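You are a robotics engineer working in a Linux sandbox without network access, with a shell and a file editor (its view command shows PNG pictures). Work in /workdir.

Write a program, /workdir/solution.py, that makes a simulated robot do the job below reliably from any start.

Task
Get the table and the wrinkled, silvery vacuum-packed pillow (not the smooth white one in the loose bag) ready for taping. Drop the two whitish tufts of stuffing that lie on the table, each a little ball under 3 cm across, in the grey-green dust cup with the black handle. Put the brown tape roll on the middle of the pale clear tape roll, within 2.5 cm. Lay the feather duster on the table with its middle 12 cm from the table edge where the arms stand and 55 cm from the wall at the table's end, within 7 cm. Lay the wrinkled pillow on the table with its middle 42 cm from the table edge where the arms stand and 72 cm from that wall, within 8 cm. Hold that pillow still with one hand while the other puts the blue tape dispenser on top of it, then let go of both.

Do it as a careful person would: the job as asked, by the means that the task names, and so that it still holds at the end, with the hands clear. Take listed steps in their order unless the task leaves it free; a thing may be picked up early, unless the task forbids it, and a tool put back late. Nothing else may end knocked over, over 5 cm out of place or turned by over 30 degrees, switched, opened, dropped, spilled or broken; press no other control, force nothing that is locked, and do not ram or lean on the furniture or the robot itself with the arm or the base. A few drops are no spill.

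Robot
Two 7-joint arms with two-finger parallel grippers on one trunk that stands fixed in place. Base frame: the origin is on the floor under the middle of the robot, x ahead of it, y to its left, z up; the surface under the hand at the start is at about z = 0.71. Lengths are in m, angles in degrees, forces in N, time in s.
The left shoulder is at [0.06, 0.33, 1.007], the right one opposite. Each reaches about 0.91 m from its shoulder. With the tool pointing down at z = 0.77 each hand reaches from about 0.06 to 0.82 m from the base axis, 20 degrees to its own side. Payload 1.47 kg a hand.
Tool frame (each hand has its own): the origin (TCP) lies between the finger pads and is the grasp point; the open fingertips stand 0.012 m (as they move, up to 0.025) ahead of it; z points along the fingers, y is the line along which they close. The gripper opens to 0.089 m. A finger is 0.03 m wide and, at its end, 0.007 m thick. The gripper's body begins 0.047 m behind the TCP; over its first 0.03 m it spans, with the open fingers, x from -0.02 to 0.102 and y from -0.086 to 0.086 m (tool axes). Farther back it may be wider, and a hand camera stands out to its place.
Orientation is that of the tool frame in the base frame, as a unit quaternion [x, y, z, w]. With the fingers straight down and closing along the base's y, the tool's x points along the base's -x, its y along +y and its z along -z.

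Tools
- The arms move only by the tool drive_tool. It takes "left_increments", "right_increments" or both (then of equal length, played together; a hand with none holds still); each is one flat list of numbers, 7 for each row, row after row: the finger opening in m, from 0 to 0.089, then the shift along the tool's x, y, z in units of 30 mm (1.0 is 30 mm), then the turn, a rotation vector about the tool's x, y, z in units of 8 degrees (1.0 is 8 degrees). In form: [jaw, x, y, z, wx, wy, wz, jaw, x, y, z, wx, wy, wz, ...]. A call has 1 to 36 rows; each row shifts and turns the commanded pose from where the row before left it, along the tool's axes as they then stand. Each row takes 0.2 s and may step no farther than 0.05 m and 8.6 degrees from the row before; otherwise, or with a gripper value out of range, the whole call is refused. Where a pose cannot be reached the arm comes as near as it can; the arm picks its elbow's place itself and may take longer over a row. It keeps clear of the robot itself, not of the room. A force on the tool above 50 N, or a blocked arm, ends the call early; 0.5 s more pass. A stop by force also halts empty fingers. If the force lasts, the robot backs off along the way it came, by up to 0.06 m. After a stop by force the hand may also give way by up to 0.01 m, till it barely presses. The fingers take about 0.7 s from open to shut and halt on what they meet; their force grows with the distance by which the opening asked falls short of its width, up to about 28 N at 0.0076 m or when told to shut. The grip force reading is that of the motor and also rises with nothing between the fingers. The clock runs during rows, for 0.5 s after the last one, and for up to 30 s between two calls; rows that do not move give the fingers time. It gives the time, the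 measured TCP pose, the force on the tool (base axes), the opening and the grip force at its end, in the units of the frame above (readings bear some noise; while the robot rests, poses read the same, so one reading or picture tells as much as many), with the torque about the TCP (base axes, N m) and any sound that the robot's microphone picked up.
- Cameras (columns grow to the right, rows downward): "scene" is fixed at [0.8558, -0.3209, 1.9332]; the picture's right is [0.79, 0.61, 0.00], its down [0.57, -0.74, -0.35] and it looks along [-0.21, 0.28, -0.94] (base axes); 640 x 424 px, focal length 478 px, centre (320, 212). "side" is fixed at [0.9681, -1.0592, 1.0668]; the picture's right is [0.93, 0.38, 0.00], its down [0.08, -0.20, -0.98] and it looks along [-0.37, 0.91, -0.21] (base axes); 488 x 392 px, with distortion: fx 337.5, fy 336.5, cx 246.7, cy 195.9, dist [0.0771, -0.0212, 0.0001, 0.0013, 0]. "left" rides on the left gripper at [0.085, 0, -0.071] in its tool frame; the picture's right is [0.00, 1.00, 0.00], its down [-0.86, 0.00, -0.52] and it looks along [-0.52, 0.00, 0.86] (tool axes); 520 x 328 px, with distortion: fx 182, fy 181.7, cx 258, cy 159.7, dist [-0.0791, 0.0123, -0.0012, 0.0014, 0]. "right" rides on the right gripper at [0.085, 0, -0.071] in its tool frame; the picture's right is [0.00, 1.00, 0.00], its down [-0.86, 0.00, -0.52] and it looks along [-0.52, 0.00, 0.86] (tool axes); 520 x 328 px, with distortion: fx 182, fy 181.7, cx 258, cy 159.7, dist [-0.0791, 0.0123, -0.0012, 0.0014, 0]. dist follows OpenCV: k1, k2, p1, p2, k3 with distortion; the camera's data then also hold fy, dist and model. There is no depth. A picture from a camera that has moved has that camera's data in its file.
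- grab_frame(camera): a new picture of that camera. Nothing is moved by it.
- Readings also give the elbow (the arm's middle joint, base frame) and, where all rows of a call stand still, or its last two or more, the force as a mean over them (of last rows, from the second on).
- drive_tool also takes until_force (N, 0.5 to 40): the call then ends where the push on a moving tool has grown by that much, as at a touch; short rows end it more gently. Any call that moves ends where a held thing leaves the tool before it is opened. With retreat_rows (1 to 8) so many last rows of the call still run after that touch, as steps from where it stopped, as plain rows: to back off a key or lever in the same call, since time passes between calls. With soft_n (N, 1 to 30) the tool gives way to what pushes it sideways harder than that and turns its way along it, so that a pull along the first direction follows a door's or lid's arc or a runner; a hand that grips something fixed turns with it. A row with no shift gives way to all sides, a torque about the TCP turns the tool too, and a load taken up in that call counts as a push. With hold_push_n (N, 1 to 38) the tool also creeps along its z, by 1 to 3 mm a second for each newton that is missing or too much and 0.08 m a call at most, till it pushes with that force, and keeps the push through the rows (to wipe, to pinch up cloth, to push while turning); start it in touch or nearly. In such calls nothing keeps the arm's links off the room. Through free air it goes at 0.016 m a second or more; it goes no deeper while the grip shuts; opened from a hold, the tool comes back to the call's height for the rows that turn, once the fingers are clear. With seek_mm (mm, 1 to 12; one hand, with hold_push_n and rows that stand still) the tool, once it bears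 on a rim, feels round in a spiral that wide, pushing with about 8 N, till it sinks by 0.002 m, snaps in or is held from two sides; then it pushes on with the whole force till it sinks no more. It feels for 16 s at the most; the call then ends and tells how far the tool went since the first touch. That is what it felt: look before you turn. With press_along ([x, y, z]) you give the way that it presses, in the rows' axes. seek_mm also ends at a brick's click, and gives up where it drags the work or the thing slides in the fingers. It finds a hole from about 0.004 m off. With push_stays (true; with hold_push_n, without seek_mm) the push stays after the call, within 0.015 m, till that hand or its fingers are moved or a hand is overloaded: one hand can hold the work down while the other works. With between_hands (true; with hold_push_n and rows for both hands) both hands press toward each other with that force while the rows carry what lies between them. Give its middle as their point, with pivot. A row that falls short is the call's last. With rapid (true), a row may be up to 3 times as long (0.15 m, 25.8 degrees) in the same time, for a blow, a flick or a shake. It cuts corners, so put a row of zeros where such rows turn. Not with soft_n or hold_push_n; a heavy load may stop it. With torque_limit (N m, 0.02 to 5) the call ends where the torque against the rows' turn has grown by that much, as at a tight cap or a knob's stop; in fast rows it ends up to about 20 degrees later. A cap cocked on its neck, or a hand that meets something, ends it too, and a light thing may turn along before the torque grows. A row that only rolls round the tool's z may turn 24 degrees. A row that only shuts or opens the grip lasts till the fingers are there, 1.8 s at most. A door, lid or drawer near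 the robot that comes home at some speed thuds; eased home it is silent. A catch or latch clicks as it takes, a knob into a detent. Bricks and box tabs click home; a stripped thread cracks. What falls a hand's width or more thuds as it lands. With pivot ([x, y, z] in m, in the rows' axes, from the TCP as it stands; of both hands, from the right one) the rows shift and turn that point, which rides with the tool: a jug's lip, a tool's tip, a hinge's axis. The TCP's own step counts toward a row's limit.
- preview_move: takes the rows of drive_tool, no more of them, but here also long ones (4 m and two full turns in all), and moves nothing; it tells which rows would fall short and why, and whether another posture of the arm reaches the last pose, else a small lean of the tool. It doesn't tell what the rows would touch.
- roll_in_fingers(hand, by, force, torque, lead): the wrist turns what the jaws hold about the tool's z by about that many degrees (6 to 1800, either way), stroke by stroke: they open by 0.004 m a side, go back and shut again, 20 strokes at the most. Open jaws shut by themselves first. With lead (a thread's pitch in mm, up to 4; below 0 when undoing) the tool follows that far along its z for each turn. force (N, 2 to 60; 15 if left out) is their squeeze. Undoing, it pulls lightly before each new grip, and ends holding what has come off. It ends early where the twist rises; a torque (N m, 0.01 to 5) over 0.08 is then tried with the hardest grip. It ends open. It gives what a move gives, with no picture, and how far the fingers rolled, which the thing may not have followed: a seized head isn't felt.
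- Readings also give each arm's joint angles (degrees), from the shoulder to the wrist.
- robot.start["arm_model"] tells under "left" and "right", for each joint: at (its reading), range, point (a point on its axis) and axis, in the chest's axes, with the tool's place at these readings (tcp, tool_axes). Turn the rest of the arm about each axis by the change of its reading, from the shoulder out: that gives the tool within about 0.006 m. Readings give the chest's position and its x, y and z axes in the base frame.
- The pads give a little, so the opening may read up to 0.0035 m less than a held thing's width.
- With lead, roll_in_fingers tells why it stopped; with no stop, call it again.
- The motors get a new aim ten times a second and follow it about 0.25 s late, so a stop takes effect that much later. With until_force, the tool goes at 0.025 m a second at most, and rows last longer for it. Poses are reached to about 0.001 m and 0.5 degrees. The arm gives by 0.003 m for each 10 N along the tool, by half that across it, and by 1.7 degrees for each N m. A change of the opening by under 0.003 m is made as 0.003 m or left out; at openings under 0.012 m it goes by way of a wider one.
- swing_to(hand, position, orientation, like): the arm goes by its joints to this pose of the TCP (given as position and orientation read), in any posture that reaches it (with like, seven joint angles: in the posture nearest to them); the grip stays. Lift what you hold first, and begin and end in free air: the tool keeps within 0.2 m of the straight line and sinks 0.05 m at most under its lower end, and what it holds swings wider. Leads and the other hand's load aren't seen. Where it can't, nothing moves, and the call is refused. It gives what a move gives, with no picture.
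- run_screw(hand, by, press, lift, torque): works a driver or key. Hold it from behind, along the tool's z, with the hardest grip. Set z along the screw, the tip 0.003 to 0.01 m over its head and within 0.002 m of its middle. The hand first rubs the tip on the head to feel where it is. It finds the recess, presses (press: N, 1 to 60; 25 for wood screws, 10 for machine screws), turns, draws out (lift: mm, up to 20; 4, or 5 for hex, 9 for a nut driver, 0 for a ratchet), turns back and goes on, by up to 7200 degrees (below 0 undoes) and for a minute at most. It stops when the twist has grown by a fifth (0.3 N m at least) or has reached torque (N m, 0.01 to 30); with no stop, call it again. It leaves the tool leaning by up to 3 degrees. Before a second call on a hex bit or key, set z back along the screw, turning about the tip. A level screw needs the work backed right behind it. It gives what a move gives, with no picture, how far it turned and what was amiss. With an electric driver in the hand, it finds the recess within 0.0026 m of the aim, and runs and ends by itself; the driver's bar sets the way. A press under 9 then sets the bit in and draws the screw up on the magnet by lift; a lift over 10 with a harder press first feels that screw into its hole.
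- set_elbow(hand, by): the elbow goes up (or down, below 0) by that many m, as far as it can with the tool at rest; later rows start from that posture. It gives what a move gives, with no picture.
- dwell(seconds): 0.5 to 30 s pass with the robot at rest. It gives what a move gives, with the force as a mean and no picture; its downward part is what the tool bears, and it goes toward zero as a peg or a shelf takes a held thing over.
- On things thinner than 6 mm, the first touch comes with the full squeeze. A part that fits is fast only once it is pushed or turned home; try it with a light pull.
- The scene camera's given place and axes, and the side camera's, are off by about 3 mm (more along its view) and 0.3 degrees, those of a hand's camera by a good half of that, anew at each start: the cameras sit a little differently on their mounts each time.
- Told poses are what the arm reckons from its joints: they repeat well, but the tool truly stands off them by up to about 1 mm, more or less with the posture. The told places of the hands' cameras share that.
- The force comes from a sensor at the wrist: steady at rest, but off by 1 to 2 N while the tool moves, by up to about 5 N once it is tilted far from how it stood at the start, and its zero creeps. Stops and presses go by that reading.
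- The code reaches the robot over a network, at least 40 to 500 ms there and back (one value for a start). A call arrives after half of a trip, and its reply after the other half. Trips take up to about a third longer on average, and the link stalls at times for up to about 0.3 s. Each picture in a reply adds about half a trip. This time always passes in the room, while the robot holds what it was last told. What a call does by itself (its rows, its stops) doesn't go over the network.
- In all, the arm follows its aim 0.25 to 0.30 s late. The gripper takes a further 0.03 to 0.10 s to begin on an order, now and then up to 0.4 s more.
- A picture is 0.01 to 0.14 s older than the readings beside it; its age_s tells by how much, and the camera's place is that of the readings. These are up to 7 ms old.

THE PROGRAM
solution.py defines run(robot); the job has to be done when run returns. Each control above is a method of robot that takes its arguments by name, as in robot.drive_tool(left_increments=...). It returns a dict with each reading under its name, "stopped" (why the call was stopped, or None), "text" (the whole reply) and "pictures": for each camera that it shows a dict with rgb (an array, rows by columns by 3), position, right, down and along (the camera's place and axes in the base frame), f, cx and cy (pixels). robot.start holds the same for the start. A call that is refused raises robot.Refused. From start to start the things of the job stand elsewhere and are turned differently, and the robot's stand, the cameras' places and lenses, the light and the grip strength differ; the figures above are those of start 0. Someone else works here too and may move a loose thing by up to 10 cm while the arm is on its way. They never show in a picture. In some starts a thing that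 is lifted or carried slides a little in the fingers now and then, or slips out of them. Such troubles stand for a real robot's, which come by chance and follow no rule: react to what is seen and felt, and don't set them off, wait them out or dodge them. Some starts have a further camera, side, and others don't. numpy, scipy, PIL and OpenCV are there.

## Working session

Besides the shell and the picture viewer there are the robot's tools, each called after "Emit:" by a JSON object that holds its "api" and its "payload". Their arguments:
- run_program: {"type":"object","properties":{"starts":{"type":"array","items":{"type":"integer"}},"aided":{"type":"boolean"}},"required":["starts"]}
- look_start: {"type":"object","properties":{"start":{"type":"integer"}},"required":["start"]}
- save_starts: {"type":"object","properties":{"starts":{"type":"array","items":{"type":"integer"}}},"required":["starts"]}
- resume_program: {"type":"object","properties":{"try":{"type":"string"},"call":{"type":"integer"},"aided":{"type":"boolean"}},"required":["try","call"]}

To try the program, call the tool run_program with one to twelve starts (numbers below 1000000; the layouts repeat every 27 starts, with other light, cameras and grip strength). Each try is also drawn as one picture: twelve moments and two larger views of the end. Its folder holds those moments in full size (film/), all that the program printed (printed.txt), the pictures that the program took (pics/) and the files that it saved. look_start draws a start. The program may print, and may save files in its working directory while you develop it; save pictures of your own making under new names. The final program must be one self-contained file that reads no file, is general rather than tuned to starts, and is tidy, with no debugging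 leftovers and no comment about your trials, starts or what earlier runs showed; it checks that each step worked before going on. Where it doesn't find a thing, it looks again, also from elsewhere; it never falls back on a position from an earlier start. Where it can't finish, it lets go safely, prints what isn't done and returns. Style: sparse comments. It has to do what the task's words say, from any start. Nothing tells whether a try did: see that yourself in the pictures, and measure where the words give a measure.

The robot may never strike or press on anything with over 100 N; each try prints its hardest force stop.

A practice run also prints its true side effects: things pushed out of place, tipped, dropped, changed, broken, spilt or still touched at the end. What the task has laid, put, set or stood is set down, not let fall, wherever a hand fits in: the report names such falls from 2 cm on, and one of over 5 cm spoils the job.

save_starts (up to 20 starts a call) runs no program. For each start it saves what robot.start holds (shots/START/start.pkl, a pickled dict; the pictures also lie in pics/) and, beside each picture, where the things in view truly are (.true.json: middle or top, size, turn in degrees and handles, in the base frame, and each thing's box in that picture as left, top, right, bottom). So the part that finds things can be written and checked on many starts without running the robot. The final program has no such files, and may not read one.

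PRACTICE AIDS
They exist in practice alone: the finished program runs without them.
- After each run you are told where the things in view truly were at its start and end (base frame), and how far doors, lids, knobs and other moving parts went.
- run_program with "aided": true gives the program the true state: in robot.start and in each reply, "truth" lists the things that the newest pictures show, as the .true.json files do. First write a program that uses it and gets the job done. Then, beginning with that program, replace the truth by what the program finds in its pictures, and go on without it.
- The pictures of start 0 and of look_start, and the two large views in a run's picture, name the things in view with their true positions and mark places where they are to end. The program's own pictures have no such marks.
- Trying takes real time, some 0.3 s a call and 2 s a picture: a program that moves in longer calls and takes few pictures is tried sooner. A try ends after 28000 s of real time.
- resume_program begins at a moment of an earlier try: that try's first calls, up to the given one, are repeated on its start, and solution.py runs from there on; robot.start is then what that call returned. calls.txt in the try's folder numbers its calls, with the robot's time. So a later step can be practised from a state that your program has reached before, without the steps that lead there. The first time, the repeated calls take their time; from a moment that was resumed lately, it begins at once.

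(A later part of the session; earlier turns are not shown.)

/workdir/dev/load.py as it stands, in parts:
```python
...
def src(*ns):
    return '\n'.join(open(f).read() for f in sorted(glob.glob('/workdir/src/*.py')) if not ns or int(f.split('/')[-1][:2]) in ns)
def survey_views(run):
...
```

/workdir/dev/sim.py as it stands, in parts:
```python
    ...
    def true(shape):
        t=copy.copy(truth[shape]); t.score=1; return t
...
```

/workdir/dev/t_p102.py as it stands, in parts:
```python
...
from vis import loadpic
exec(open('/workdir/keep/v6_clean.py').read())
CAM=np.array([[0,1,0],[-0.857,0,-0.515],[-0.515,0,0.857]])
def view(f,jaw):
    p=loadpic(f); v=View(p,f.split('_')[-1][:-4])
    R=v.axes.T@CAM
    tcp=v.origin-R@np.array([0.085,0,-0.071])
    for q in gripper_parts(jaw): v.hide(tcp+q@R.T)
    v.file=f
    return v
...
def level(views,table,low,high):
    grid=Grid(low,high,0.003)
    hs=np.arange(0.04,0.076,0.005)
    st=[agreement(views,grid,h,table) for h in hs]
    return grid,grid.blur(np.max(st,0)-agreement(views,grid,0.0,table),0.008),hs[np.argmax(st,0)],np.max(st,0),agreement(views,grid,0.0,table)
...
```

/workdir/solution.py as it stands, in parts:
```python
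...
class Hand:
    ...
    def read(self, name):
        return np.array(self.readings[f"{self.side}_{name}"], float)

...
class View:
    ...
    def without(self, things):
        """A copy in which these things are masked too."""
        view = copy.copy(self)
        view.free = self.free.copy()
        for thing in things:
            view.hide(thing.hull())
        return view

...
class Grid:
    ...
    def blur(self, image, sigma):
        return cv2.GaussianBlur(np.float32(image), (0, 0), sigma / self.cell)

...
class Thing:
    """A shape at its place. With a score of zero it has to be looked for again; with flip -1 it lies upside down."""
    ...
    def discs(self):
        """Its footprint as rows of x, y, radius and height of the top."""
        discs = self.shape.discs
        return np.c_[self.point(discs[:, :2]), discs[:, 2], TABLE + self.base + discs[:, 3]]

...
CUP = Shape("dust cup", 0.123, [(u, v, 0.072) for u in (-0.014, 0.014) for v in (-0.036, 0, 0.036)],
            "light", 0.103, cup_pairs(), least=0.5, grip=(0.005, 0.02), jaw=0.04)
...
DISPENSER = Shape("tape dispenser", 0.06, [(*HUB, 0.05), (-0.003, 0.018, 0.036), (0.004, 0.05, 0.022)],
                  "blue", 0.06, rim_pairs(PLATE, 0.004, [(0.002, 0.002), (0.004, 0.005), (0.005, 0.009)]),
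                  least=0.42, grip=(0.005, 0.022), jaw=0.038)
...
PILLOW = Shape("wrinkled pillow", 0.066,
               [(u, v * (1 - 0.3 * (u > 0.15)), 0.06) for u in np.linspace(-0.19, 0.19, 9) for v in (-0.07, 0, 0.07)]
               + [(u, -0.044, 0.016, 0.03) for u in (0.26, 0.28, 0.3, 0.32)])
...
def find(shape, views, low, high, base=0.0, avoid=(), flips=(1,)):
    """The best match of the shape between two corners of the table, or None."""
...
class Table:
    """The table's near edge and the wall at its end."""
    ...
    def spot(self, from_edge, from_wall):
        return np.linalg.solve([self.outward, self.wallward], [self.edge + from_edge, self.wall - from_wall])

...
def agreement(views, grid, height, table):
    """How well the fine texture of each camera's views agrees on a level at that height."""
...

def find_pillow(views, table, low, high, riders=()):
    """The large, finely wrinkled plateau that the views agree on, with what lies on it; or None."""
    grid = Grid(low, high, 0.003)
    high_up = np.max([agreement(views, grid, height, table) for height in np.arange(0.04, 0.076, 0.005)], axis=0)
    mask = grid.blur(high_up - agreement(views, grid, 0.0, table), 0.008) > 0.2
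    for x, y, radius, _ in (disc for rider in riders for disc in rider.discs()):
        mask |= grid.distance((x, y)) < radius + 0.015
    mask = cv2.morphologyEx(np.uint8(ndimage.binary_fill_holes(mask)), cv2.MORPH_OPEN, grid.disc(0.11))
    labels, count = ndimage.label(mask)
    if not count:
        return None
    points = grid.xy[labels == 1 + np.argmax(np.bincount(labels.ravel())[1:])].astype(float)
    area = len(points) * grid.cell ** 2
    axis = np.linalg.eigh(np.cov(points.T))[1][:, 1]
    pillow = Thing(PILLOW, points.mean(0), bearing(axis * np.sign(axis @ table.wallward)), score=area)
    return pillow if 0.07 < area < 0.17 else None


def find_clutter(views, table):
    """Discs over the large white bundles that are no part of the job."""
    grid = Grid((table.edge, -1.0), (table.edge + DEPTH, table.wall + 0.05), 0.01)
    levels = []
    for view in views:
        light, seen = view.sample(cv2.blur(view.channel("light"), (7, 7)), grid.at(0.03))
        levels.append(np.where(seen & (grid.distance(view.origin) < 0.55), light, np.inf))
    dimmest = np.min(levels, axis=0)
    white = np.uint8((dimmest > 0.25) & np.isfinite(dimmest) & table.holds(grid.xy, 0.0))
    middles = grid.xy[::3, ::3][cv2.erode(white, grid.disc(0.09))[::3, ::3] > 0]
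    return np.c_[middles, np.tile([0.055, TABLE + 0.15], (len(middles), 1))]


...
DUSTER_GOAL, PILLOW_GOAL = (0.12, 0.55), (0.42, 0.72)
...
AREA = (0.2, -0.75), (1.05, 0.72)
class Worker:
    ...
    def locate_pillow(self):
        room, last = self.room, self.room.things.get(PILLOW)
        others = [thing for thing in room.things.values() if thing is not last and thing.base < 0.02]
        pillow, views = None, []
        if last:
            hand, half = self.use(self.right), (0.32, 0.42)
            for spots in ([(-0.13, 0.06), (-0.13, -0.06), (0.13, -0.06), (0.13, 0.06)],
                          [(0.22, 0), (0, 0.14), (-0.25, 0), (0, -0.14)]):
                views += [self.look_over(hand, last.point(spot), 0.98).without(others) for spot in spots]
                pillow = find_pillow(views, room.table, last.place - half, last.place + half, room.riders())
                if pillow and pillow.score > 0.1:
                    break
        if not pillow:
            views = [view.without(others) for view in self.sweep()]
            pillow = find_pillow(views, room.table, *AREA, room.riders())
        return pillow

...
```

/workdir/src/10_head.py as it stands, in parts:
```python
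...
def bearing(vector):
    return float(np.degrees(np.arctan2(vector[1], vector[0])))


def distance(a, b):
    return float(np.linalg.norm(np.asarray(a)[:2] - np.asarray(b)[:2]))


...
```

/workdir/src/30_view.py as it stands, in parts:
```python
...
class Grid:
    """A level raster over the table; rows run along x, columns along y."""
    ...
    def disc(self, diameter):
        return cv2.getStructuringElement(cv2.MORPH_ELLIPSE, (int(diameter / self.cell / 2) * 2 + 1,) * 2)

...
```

View /tmp/p102.png

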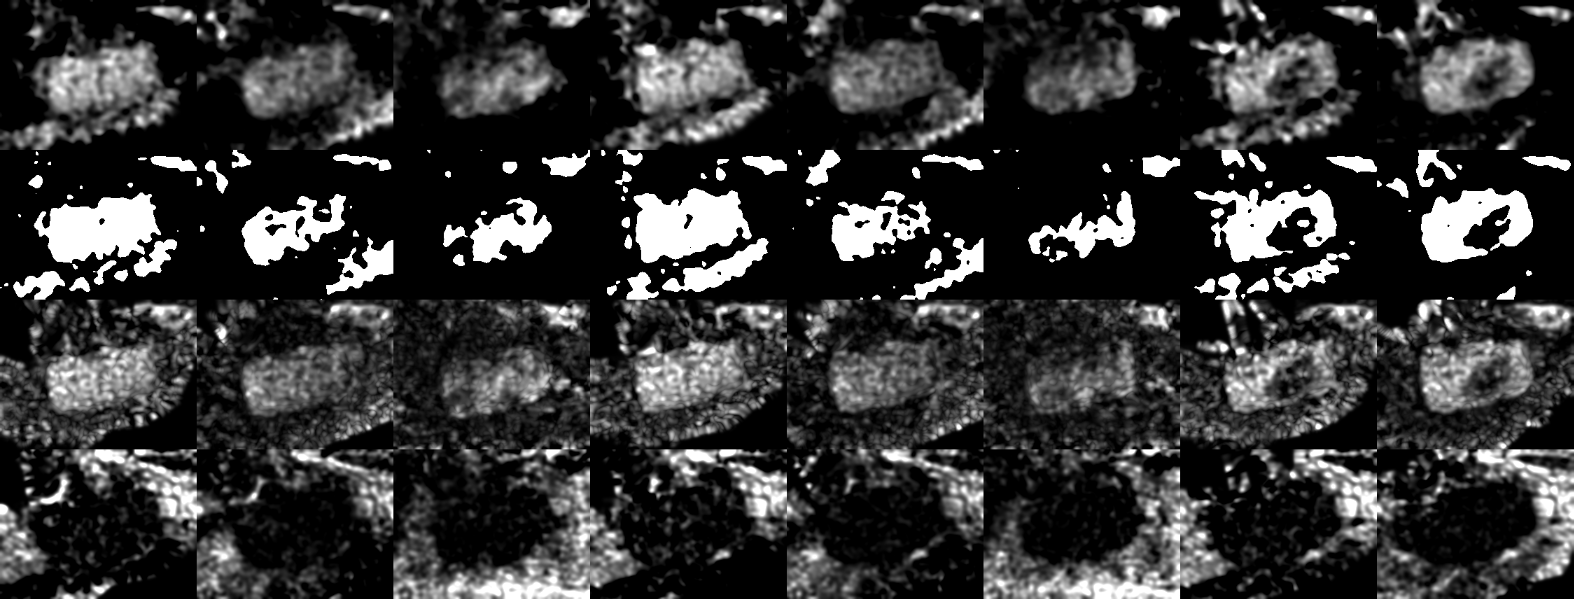

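```bash
cd /workdir && nproc && grep -n "^PILLOW = " -A3 solution.py && sed -n 365,373p solution.py && sed -n 986,1004p solution.py && cat > dev/t_pset.py <<'EOF'
import sys,pickle,os; sys.path.insert(0,'/workdir/dev')
from t_p102 import *
from multiprocessing import Pool
cv2.setNumThreads(1)
def view_auto(f):
    best=None
    for jaw in (0.0,0.02,0.05,0.08):
        v=view(f,jaw); lum=v.rgb.mean(2)[150:260]
        s=((lum<0.45)==(v.free[150:260]==0))[:,150:370].mean()
        if best is None or s>best[0]: best=(s,v,jaw)
    best[1].jaw=best[2]
    return best[1]
def job(run):
    fs=[f for f in sorted(glob.glob(run+'/pics/*.png')) if '/000_' not in f]
    sv=[view(f,0.02) for f in fs[:17]]
    cup=find(CUP,sv,*AREA); table=Table(sv)
    sv=[v.without([cup]) for v in sv] if cup else sv
    out=[]
    g,l,*_=level(sv,table,*AREA); out.append(dict(run=run,kind='survey',low=g.low,level=np.float16(l),rider=None,table=table.__dict__,first=0))
    zs=[json.load(open(f[:-4]+'.json'))['position'] for f in fs]
    ok=[f.endswith('right.png') and 1.03<z[2]<1.09 and i>=17 for i,(f,z) in enumerate(zip(fs,zs))]
    i=0
    while i<len(fs):
        j=i
        while j<len(fs) and ok[j]: j+=1
        if j-i>=4 and np.mean([z[0] for z in zs[i:i+4]])>0.5 and np.mean([z[1] for z in zs[i:i+4]])>-0.3:
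            goal=table.spot(*PILLOW_GOAL); half=np.array([.32,.42])
            for n in (4,8):
                if j-i>=n:
                    vs=[view_auto(f) for f in fs[i:i+n]]
                    vs=[v.without([cup]) for v in vs] if cup else vs
                    rider=find(DISPENSER,vs,goal-0.15,goal+0.15,0.058)
                    g,l,*_=level(vs,table,goal-half,goal+half)
                    out.append(dict(run=run,kind=f'near{n}',low=g.low,level=np.float16(l),rider=None if rider is None else rider.discs(),table=table.__dict__,first=int(fs[i].split('/')[-1][:3])))
        i=max(j,i+1)
    return out
if __name__=='__main__':
    runs=sorted(r for p in ('028','030','031','042','047') for r in glob.glob(f'/workdir/runs/{p}_*'))
    with Pool(os.cpu_count()) as P: res=P.map(job,runs,1)
    pickle.dump([e for r in res for e in r],open('/tmp/pset.pkl','wb')); print(len(runs),sum(map(len,res)))
EOF
time python3 dev/t_pset.py
```

```text
2
596:PILLOW = Shape("wrinkled pillow", 0.066,
597-               [(u, v * (1 - 0.3 * (u > 0.15)), 0.06) for u in np.linspace(-0.19, 0.19, 9) for v in (-0.07, 0, 0.07)]
598-               + [(u, -0.044, 0.016, 0.03) for u in (0.26, 0.28, 0.3, 0.32)])
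599-TUFT = Shape("tuft", 0.014, [(0, 0, 0.01)], least=0.45, grip=(0.003, 0.022), jaw=0.05)
def redness(rgb):
    return (2 * rgb[..., 0] - rgb[..., 1] - rgb[..., 2]) / (rgb.sum(2) + 0.15)


def grain(rgb):
    light = lightness(rgb)
    detail = cv2.GaussianBlur(light, (0, 0), 0.8) - cv2.GaussianBlur(light, (0, 0), 3)
    return detail / np.sqrt(cv2.GaussianBlur(detail * detail, (0, 0), 5) + 1e-4)

def vantages(hand, point, height):
    """Poses (cost, pose) with the camera about over a point."""
    azimuth = hand.linkage.azimuth(point)
    return [(abs(back) / 3 + abs(turn) / 9000 + abs(azimuth + turn - hand.pose[3]) / 6000 + lean / 3000,
             [*(point - back * heading(azimuth) - 0.05 * heading(azimuth + turn)), height, azimuth + turn, lean])
            for back in (0, 0.06, 0.12, 0.2, -0.07, -0.14) for turn in (0, -60, 60, -120, 120) for lean in (10, 22, 35)]


DUSTER_GOAL, PILLOW_GOAL = (0.12, 0.55), (0.42, 0.72)
SURVEY = {
    "right": [(0.36, -0.08, 0.96, 140, 12), (0.34, -0.30, 0.96, 110, 10), (0.32, -0.56, 0.96, 75, 10),
              (0.44, -0.52, 0.95, 0, 15), (0.61, -0.55, 0.95, 0, 22), (0.62, -0.32, 0.95, 0, 22),
              (0.80, -0.30, 0.96, 0, 35), (0.79, -0.08, 0.96, 0, 35), (0.61, -0.10, 0.95, 0, 22),
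              (0.44, -0.10, 0.95, 0, 15), (0.44, -0.31, 0.95, 0, 15)],
    "left": [(0.40, 0.33, 0.95, 0, 10), (0.40, 0.11, 0.95, 0, 10), (0.61, 0.11, 0.95, 0, 22),
             (0.80, 0.12, 0.96, 0, 35), (0.83, 0.33, 0.98, 0, 35), (0.62, 0.33, 0.96, 0, 22)],
}
AREA = (0.2, -0.75), (1.05, 0.72)

54 175
real	2m5.142s
user	4m3.116s
sys	0m2.194s
```

```bash
cd /workdir && cat > dev/t_pset2.py <<'EOF'
import sys,pickle; sys.path.insert(0,'/workdir/dev')
from t_p102 import *
S=pickle.load(open('/tmp/pset.pkl','rb'))
def grid_of(e):
    g=Grid(e['low'],e['low']+0.003*(np.array(e['level'].shape)-1),0.003); assert g.xy.shape[:2]==e['level'].shape; return g
def blob(e,thr):
    grid=grid_of(e); mask=np.float32(e['level'])>thr
    for x,y,r,_ in ([] if e['rider'] is None else e['rider']): mask|=grid.distance((x,y))<r+0.015
    mask=cv2.morphologyEx(np.uint8(ndimage.binary_fill_holes(mask)),cv2.MORPH_OPEN,grid.disc(0.11))
    labels,count=ndimage.label(mask)
    if not count: return None
    pts=grid.xy[labels==1+np.argmax(np.bincount(labels.ravel())[1:])].astype(float)
    w,v=np.linalg.eigh(np.cov(pts.T)); ax=v[:,1]*np.sign(v[1,1])
    return pts.mean(0),bearing(ax),len(pts)*grid.cell**2,np.sqrt(12*w),np.median(np.float32(e['level'])[labels==1+np.argmax(np.bincount(labels.ravel())[1:])])
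if __name__=='__main__':
    for e in S:
        b=blob(e,0.2); s=f"{e['run'][14:]:13s} {e['kind']:6s} {e['first']:3d} {'R' if e['rider'] is not None else ' '} "
        s+='None' if b is None else f"{b[0][0]:.3f} {b[0][1]:.3f} y{b[1]:.0f} A{b[2]:.3f} {b[3][0]:.2f}x{b[3][1]:.2f} L{b[4]:.2f}"
        if b is None or not 0.1<b[2]<0.13 or b[4]<0.36: print(s,' |',' '.join('None' if (c:=blob(e,t)) is None else f'{c[2]:.3f}' for t in (.15,.1,.07)))
    for k in ('survey','near4','near8'):
        bs=[b for e in S if e['kind']==k and (b:=blob(e,.2))]
        print(k,len(bs),'area',np.percentile([b[2] for b in bs],[0,5,50,95,100]),'level',np.percentile([b[4] for b in bs],[0,5,50,95,100]),np.median([b[3] for b in bs],0))
EOF
python3 dev/t_pset2.py
```

```text
028_start43   near8  206   None  | 0.047 0.106 0.129
030_start59   near8  225   None  | 0.083 0.100 0.113
030_start62   near4  184   0.643 -0.094 y103 A0.094 0.23x0.41 L0.42  | 0.103 0.112 0.137
030_start64   near4  323 R 0.583 -0.019 y98 A0.056 0.22x0.24 L0.27  | 0.108 0.128 0.139
030_start64   near8  323 R 0.599 -0.124 y100 A0.107 0.23x0.45 L0.33  | 0.117 0.123 0.127
030_start69   near4  302   0.597 -0.134 y98 A0.108 0.24x0.44 L0.33  | 0.126 0.143 0.148
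030_start71   near4  310 R 0.606 -0.119 y101 A0.106 0.23x0.44 L0.32  | 0.116 0.131 0.138
030_start73   near4  324 R 0.603 -0.126 y101 A0.110 0.24x0.45 L0.36  | 0.117 0.131 0.138
031_start67   near4  324 R 0.609 -0.122 y99 A0.107 0.24x0.44 L0.36  | 0.114 0.122 0.137
031_start70   survey   0   0.825 0.039 y100 A0.112 0.24x0.46 L0.35  | 0.117 0.123 0.127
031_start70   near8  204   None  | 0.055 0.113 0.139
031_start82   near4  289 R 0.601 -0.037 y96 A0.115 0.24x0.47 L0.35  | 0.124 0.136 0.144
042_start107  survey   0   0.830 -0.059 y98 A0.104 0.23x0.43 L0.35  | 0.110 0.116 0.121
042_start107  near4  208   0.607 -0.127 y95 A0.098 0.22x0.44 L0.42  | 0.108 0.117 0.127
042_start107  near4  321   0.614 -0.246 y176 A0.044 0.19x0.23 L0.41  | 0.114 0.121 0.127
042_start98   near4  359 R 0.611 -0.112 y100 A0.109 0.24x0.44 L0.36  | 0.116 0.125 0.134
047_start101  near4  318 R 0.603 -0.011 y103 A0.102 0.22x0.44 L0.34  | 0.112 0.128 0.134
047_start102  near4  246   0.589 -0.087 y101 A0.097 0.21x0.46 L0.37  | 0.126 0.141 0.206
047_start102  near8  246   0.612 -0.169 y113 A0.048 0.17x0.27 L0.27  | 0.085 0.111 0.170
047_start102  near4  330   0.579 -0.086 y103 A0.096 0.22x0.42 L0.36  | 0.108 0.215 0.223
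047_start102  near8  330   0.598 -0.164 y107 A0.048 0.17x0.29 L0.27  | 0.091 0.116 0.126
047_start102  near4  483 R 0.572 -0.062 y105 A0.082 0.20x0.46 L0.30  | 0.099 0.174 0.216
047_start102  near8  483 R 0.577 -0.073 y107 A0.099 0.22x0.44 L0.30  | 0.113 0.123 0.128
047_start104  near4  330 R 0.622 -0.059 y99 A0.100 0.22x0.45 L0.39  | 0.116 0.129 0.133
survey 54 area [0.1039 0.1068 0.1109 0.1151 0.1161] level [0.3469 0.4057 0.4593 0.4967 0.5068] [0.2399 0.4515]
near4 112 area [0.044  0.0978 0.1084 0.1119 0.1145] level [0.2683 0.3544 0.4197 0.5109 0.5454] [0.2377 0.4469]
near8 6 area [0.0475 0.0477 0.1029 0.1167 0.1181] level [0.2655 0.2658 0.3152 0.4029 0.4136] [0.2285 0.445 ]
```

```bash
cd /workdir; ls shots | head -40 | tr '\n' ' '; cat > dev/t_pset3.py <<'EOF'
import sys; sys.path.insert(0,'/workdir/dev')
from t_pset2 import *
import collections
TH=(0.26,0.22,0.18,0.15,0.12,0.09)
def mis(b): return abs(b[3][0]-0.24)+abs(b[3][1]-0.452)+abs(b[2]-0.111)/0.35
truth={}
for f in glob.glob('/workdir/shots/*/pics/*scene*.true.json')+glob.glob('/workdir/shots/*/*scene*.true.json'):
    T=json.load(open(f)); T=T if isinstance(T,list) else T.get('things',T)
    for t in T:
        if t['name']=='vacuum-packed pillow': truth[int(f.split('/')[3])%27]=np.array(t['centre'][:2])
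print(len(truth))
rows=collections.defaultdict(list); es=[];eo=[]; ms=[]
for e in S:
    bs=[(mis(b),t,b) for t in TH if (b:=blob(e,t))]
    m,t,b=min(bs,key=lambda x:x[0]); o=blob(e,.2); ms.append(m)
    n=int(e['run'].split('start')[1])
    if e['kind']=='survey' and n%27 in truth: es.append(b[0]-truth[n%27]); eo.append(o[0]-truth[n%27])
    elif e['kind']!='survey': rows[e['run'][14:]].append((e['first'],e['kind'],b,o,m,t))
    if m>0.015: print(e['run'][14:],e['kind'],e['first'],f'm{m:.3f} t{t} {b[0].round(3)} y{b[1]:.0f} A{b[2]:.3f}',b[3].round(2))
print('mismatch',np.percentile(ms,[50,90,95,99,100]))
for name,E in (('new',es),('old',eo)):
    E=np.array(E); print(name,'survey err mean',E.mean(0),'sd',E.std(0),'max',np.linalg.norm(E,axis=1).max())
dn=[];do=[]
for r,L in rows.items():
    if len(L)>=2:
        a,b=L[-2],L[-1]
        dn.append((np.linalg.norm(a[2][0]-b[2][0]),abs(a[2][1]-b[2][1]),r))
        if a[3] and b[3]: do.append((np.linalg.norm(a[3][0]-b[3][0]),abs(a[3][1]-b[3][1]),r))
print('new repeat',np.percentile([d[0] for d in dn],[50,90,100]),np.percentile([d[1] for d in dn],[50,90,100]),sorted(dn)[-3:])
print('old repeat',np.percentile([d[0] for d in do],[50,90,100]),np.percentile([d[1] for d in do],[50,90,100]),sorted(do)[-3:])
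for r in ('047_start101','047_start102'):
    for x in rows[r]: print(r,x[0],x[1],x[2][0].round(3),round(x[2][1]),round(x[4],3),x[5])
EOF
python3 dev/t_pset3.py
```

```text
0 1 10 11 12 13 14 15 16 17 18 19 2 20 21 22 23 24 25 26 27 28 29 3 30 31 32 33 34 35 36 37 38 39 4 5 6 7 8 9 27
028_start43 near8 206 m0.066 t0.09 [ 0.597 -0.051] y93 A0.113 [0.23 0.5 ]
028_start52 near4 313 m0.016 t0.22 [ 0.599 -0.024] y102 A0.109 [0.24 0.44]
028_start58 near4 208 m0.020 t0.18 [ 0.607 -0.129] y97 A0.114 [0.24 0.46]
028_start66 near4 218 m0.035 t0.18 [0.805 0.047] y94 A0.111 [0.23 0.47]
028_start66 near4 259 m0.018 t0.15 [ 0.61  -0.036] y100 A0.114 [0.24 0.46]
030_start59 near4 225 m0.019 t0.18 [ 0.632 -0.12 ] y98 A0.108 [0.24 0.44]
030_start59 near8 225 m0.040 t0.09 [ 0.627 -0.112] y99 A0.103 [0.24 0.44]
030_start59 near4 342 m0.047 t0.18 [ 0.624 -0.112] y99 A0.110 [0.26 0.42]
030_start61 near4 284 m0.017 t0.18 [ 0.604 -0.09 ] y99 A0.113 [0.25 0.45]
030_start62 near4 184 m0.059 t0.09 [ 0.638 -0.104] y103 A0.114 [0.27 0.43]
030_start62 near4 308 m0.058 t0.15 [ 0.631 -0.102] y103 A0.109 [0.26 0.42]
030_start64 survey 0 m0.020 t0.15 [ 0.825 -0.058] y100 A0.112 [0.25 0.44]
030_start64 near4 239 m0.029 t0.18 [ 0.603 -0.122] y96 A0.106 [0.23 0.45]
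030_start64 near4 323 m0.021 t0.15 [ 0.595 -0.121] y100 A0.108 [0.24 0.46]
030_start65 near4 335 m0.016 t0.15 [ 0.599 -0.018] y102 A0.114 [0.25 0.45]
030_start69 near4 302 m0.020 t0.18 [ 0.598 -0.135] y98 A0.111 [0.25 0.44]
030_start71 survey 0 m0.017 t0.18 [ 0.827 -0.06 ] y99 A0.112 [0.25 0.44]
030_start71 near4 222 m0.018 t0.18 [ 0.609 -0.119] y98 A0.108 [0.24 0.45]
030_start74 near4 233 m0.018 t0.22 [ 0.601 -0.039] y99 A0.108 [0.24 0.45]
031_start68 near4 631 m0.024 t0.22 [ 0.636 -0.015] y99 A0.110 [0.25 0.44]
031_start70 survey 0 m0.015 t0.22 [0.825 0.038] y100 A0.110 [0.23 0.46]
031_start70 near8 204 m0.073 t0.09 [ 0.601 -0.068] y98 A0.120 [0.24 0.5 ]
031_start80 near4 220 m0.029 t0.12 [ 0.805 -0.057] y95 A0.110 [0.23 0.47]
031_start80 near4 256 m0.017 t0.18 [ 0.611 -0.117] y99 A0.113 [0.24 0.46]
031_start82 near4 289 m0.047 t0.22 [ 0.605 -0.019] y103 A0.103 [0.23 0.43]
031_start83 near4 215 m0.018 t0.22 [ 0.598 -0.012] y100 A0.108 [0.24 0.45]
031_start84 near4 253 m0.033 t0.22 [ 0.597 -0.018] y100 A0.105 [0.23 0.44]
031_start84 near4 342 m0.016 t0.18 [ 0.593 -0.022] y103 A0.113 [0.25 0.45]
031_start93 near4 197 m0.017 t0.22 [ 0.598 -0.032] y97 A0.111 [0.24 0.47]
031_start93 near4 280 m0.018 t0.18 [ 0.597 -0.022] y100 A0.113 [0.25 0.45]
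042_start107 survey 0 m0.017 t0.15 [ 0.828 -0.059] y98 A0.110 [0.24 0.44]
042_start107 near4 208 m0.025 t0.15 [ 0.603 -0.127] y96 A0.108 [0.24 0.44]
042_start107 near4 321 m0.021 t0.15 [ 0.597 -0.12 ] y98 A0.114 [0.25 0.45]
042_start72 near4 308 m0.017 t0.18 [ 0.602 -0.126] y99 A0.112 [0.24 0.46]
042_start79 near4 313 m0.019 t0.18 [ 0.597 -0.031] y102 A0.113 [0.25 0.45]
042_start86 near4 305 m0.033 t0.15 [ 0.632 -0.114] y101 A0.112 [0.25 0.43]
042_start89 near4 214 m0.020 t0.22 [ 0.608 -0.126] y100 A0.108 [0.24 0.44]
042_start91 near4 309 m0.018 t0.15 [ 0.596 -0.118] y99 A0.113 [0.24 0.46]
042_start92 near4 239 m0.021 t0.22 [ 0.596 -0.015] y100 A0.107 [0.23 0.45]
042_start94 near4 211 m0.048 t0.22 [ 0.605 -0.137] y95 A0.105 [0.24 0.42]
042_start94 near4 329 m0.027 t0.18 [ 0.611 -0.126] y103 A0.106 [0.23 0.44]
042_start98 near4 183 m0.029 t0.09 [ 0.805 -0.053] y95 A0.111 [0.23 0.47]
042_start98 near4 359 m0.016 t0.18 [ 0.61  -0.111] y100 A0.111 [0.24 0.44]
047_start101 near4 318 m0.031 t0.15 [ 0.603 -0.018] y103 A0.112 [0.23 0.47]
047_start102 near4 246 m0.061 t0.18 [ 0.59  -0.086] y100 A0.102 [0.22 0.46]
047_start102 near8 246 m0.036 t0.09 [ 0.595 -0.071] y106 A0.115 [0.24 0.47]
047_start102 near4 330 m0.017 t0.15 [ 0.58  -0.082] y102 A0.108 [0.24 0.44]
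047_start102 near4 483 m0.060 t0.12 [ 0.572 -0.088] y102 A0.117 [0.24 0.49]
047_start102 near8 483 m0.022 t0.15 [ 0.58  -0.075] y106 A0.113 [0.25 0.44]
047_start104 near4 245 m0.016 t0.18 [ 0.627 -0.057] y99 A0.109 [0.24 0.45]
047_start104 near4 330 m0.027 t0.18 [ 0.625 -0.06 ] y99 A0.106 [0.23 0.45]
047_start105 near4 337 m0.017 t0.18 [ 0.6   -0.122] y100 A0.112 [0.25 0.44]
047_start110 near4 293 m0.026 t0.15 [ 0.603 -0.011] y103 A0.115 [0.25 0.45]
047_start111 near4 234 m0.023 t0.18 [ 0.597 -0.029] y98 A0.113 [0.24 0.47]
047_start96 near4 204 m0.018 t0.18 [ 0.606 -0.131] y96 A0.113 [0.24 0.46]
047_start96 near4 293 m0.025 t0.22 [ 0.607 -0.121] y99 A0.107 [0.24 0.44]
mismatch [0.0109 0.0284 0.0423 0.0619 0.0727]
new survey err mean [ 0.0059 -0.0022] sd [0.0022 0.0034] max 0.012508599234035323
old survey err mean [ 0.0061 -0.0022] sd [0.0022 0.0033] max 0.012387428947610923
new repeat [0.0054 0.0101 0.043 ] [ 2.1254  4.6621 11.1298] [(np.float64(0.015658753890977522), 4.365343801894397, '047_start102'), (np.float64(0.02743612646902382), 11.129790998452677, '028_start43'), (np.float64(0.043022558810842125), 8.648091244737358, '031_start70')]
old repeat [0.005  0.0125 0.1186] [ 2.2291  4.6167 80.7744] [(np.float64(0.013593597796277975), 8.842636920049955, '042_start94'), (np.float64(0.10560672998577679), 2.820317701175256, '030_start64'), (np.float64(0.11863728002759132), 80.77442928391682, '042_start107')]
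047_start101 220 near4 [ 0.601 -0.017] 101 0.008 0.15
047_start101 318 near4 [ 0.603 -0.018] 103 0.031 0.15
047_start102 246 near4 [ 0.59  -0.086] 100 0.061 0.18
047_start102 246 near8 [ 0.595 -0.071] 106 0.036 0.09
047_start102 330 near4 [ 0.58  -0.082] 102 0.017 0.15
047_start102 330 near8 [ 0.582 -0.083] 104 0.003 0.12
047_start102 483 near4 [ 0.572 -0.088] 102 0.06 0.12
047_start102 483 near8 [ 0.58  -0.075] 106 0.022 0.15
```

```bash
cd /workdir && grep -n "\.score" solution.py | grep -in "pillow\|thing.score" ; sed -n 853,868p solution.py; cat dev/build.sh; python3 - <<'EOF'
import glob,re
def sub(old,new):
    hits=[f for f in glob.glob('/workdir/src/*.py') if old in open(f).read()]
    assert len(hits)==1,(old,hits)
    s=open(hits[0]).read(); assert s.count(old)==1
    open(hits[0],'w').write(s.replace(old,new))
s=open('/workdir/solution.py').read()
old=s[s.index('def find_pillow('):s.index('def find_clutter(')]
new='''def as_pillow(mask, grid, table):
    """The largest broad patch of a mask, scored by how well it has the pillow's width, length and area."""
    mask = cv2.morphologyEx(np.uint8(ndimage.binary_fill_holes(mask)), cv2.MORPH_OPEN, grid.disc(0.11))
    labels, count = ndimage.label(mask)
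    if not count:
        return None
    points = grid.xy[labels == 1 + np.argmax(np.bincount(labels.ravel())[1:])].astype(float)
    variances, axes = np.linalg.eigh(np.cov(points.T))
    misfit = np.abs(np.sqrt(12 * variances) - (0.24, 0.452)).sum() + abs(len(points) * grid.cell ** 2 - 0.111) / 0.35
    return Thing(PILLOW, points.mean(0), bearing(axes[:, 1] * np.sign(axes[:, 1] @ table.wallward)),
                 score=1 - 4 * misfit)


def find_pillow(views, table, low, high, riders=()):
    """The large, finely wrinkled plateau that the views agree on, with what lies on it; or None."""
    grid = Grid(low, high, 0.003)
    high_up = np.max([agreement(views, grid, height, table) for height in np.arange(0.04, 0.076, 0.005)], axis=0)
    level = grid.blur(high_up - agreement(views, grid, 0.0, table), 0.008)
    for x, y, radius, _ in (disc for rider in riders for disc in rider.discs()):
        level[grid.distance((x, y)) < radius + 0.015] = 1
    patches = [as_pillow(level > least, grid, table) for least in (0.26, 0.22, 0.18, 0.15, 0.12, 0.09)]
    pillow = max(filter(None, patches), key=lambda patch: patch.score, default=None)
    return pillow if pillow and pillow.score > PILLOW.least else None


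'''
sub(old,new)
sub('if pillow and pillow.score > 0.1:','if pillow and pillow.score > 0.8:')
EOF
dev/build.sh; diff keep/v6_clean.py solution.py; awk 'length>120' solution.py | wc -l
```

```text
2:667:    thing = max(found, key=lambda thing: thing.score, default=None)
3:668:    return thing if thing and thing.score > shape.least else None
5:866:        things += [thing for thing in self.things.values() if not thing.score]
7:1090:        if thing and thing.score:
8:1112:            if not thing.score or (shape is not wanted and distance(view.origin, thing.place) > 0.3):
12:1152:            if thing.score and shape not in self.room.fresh:
13:1166:            return max(filter(None, found), key=lambda thing: thing.score, default=None)
14:1188:                if pillow and pillow.score > 0.1:
    def riders(self):
        """What lies on the pillow."""
        return [thing for thing in self.things.values() if thing.shape is not BROWN and thing.base > 0.02]

    def in_sight(self):
        """The things that one picture can place; the pale roll comes after those that are mistaken for it."""
        stacked = BROWN in self.things and self.things[BROWN].base > 0.02
        shapes = (CUP, BROWN, DISPENSER, DUSTER) + (() if stacked else (PALE,))
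        return [self.things[shape] for shape in shapes if shape in self.things]

    def unsure(self, body):
        """The shapes that may by now be in the way of a body."""
        things = [thing for thing in self.in_sight() if thing.shape not in self.fresh]
        things += [thing for thing in self.things.values() if not thing.score]
        return [thing.shape for thing in things if clearance(body, thing.discs() + [0, 0, LEEWAY, 0]) < 0.01]

#!/bin/sh
# usage: dev/build.sh [extra files appended]
cd /workdir && cat src/*.py "$@" > solution.py && python3 -c "import ast;ast.parse(open('solution.py').read())" && wc -l solution.py
1658 solution.py
729,735c729,730
< def find_pillow(views, table, low, high, riders=()):
<     """The large, finely wrinkled plateau that the views agree on, with what lies on it; or None."""
<     grid = Grid(low, high, 0.003)
<     high_up = np.max([agreement(views, grid, height, table) for height in np.arange(0.04, 0.076, 0.005)], axis=0)
<     mask = grid.blur(high_up - agreement(views, grid, 0.0, table), 0.008) > 0.2
<     for x, y, radius, _ in (disc for rider in riders for disc in rider.discs()):
<         mask |= grid.distance((x, y)) < radius + 0.015
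---
> def as_pillow(mask, grid, table):
>     """The largest broad patch of a mask, scored by how well it has the pillow's width, length and area."""
741,744c736,751
<     area = len(points) * grid.cell ** 2
<     axis = np.linalg.eigh(np.cov(points.T))[1][:, 1]
<     pillow = Thing(PILLOW, points.mean(0), bearing(axis * np.sign(axis @ table.wallward)), score=area)
<     return pillow if 0.07 < area < 0.17 else None
---
>     variances, axes = np.linalg.eigh(np.cov(points.T))
>     misfit = np.abs(np.sqrt(12 * variances) - (0.24, 0.452)).sum() + abs(len(points) * grid.cell ** 2 - 0.111) / 0.35
>     return Thing(PILLOW, points.mean(0), bearing(axes[:, 1] * np.sign(axes[:, 1] @ table.wallward)),
>                  score=1 - 4 * misfit)
> 
> 
> def find_pillow(views, table, low, high, riders=()):
>     """The large, finely wrinkled plateau that the views agree on, with what lies on it; or None."""
>     grid = Grid(low, high, 0.003)
>     high_up = np.max([agreement(views, grid, height, table) for height in np.arange(0.04, 0.076, 0.005)], axis=0)
>     level = grid.blur(high_up - agreement(views, grid, 0.0, table), 0.008)
>     for x, y, radius, _ in (disc for rider in riders for disc in rider.discs()):
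>         level[grid.distance((x, y)) < radius + 0.015] = 1
>     patches = [as_pillow(level > least, grid, table) for least in (0.26, 0.22, 0.18, 0.15, 0.12, 0.09)]
>     pillow = max(filter(None, patches), key=lambda patch: patch.score, default=None)
>     return pillow if pillow and pillow.score > PILLOW.least else None
1188c1195
<                 if pillow and pillow.score > 0.1:
---
>                 if pillow and pillow.score > 0.8:
0
```

```bash
cd /workdir && python3 - <<'EOF'
import glob
old='''+ [(u, -0.044, 0.016, 0.03) for u in (0.26, 0.28, 0.3, 0.32)])'''
hits=[f for f in glob.glob('/workdir/src/*.py') if old in open(f).read()]; assert len(hits)==1
s=open(hits[0]).read(); open(hits[0],'w').write(s.replace(old,old[:-1]+', least=0.2)'))
EOF
dev/build.sh && sed -n 545,555p solution.py && sed -n 596,599p solution.py && sed -i "s#/workdir/keep/v6_clean.py#/workdir/solution.py#" dev/t_p102.py && time python3 dev/t_p102.py && cp solution.py keep/v7_clean.py
```

```text
1658 solution.py
class Shape:
    """What a thing looks like from above (pairs of points with a step in one channel) and the room it takes."""

    def __init__(self, name, top, discs, channel=None, level=0.0, pairs=None, least=0.5, grip=None, jaw=None):
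        self.name, self.top = name, top
        self.discs = np.array([(*disc, top)[:4] for disc in discs], float)
        self.channel, self.level, self.pairs, self.least = channel, level, pairs, least
        self.grip, self.jaw = grip, jaw
        self.round = len(discs) == 1


PILLOW = Shape("wrinkled pillow", 0.066,
               [(u, v * (1 - 0.3 * (u > 0.15)), 0.06) for u in np.linspace(-0.19, 0.19, 9) for v in (-0.07, 0, 0.07)]
               + [(u, -0.044, 0.016, 0.03) for u in (0.26, 0.28, 0.3, 0.32)], least=0.2)
TUFT = Shape("tuft", 0.014, [(0, 0, 0.01)], least=0.45, grip=(0.003, 0.022), jaw=0.05)
survey (array([ 0.8249, -0.0049]), 99.93727820940585, np.float64(0.967951755065673))
246 252 4 (array([ 0.591, -0.075]), 103, np.float64(0.697))
246 261 8 (array([ 0.596, -0.069]), 106, np.float64(0.855))
268 310 17 (array([ 0.614, -0.053]), 106, np.float64(0.767))
330 336 4 (array([ 0.579, -0.084]), 101, np.float64(0.934))
330 345 8 (array([ 0.585, -0.089]), 102, np.float64(0.903))
351 396 17 (array([ 0.599, -0.075]), 106, np.float64(0.528))
483 490 4 None
483 499 8 (array([ 0.579, -0.08 ]), 104, np.float64(0.943))
real	0m10.945s
user	0m10.898s
sys	0m0.396s
```

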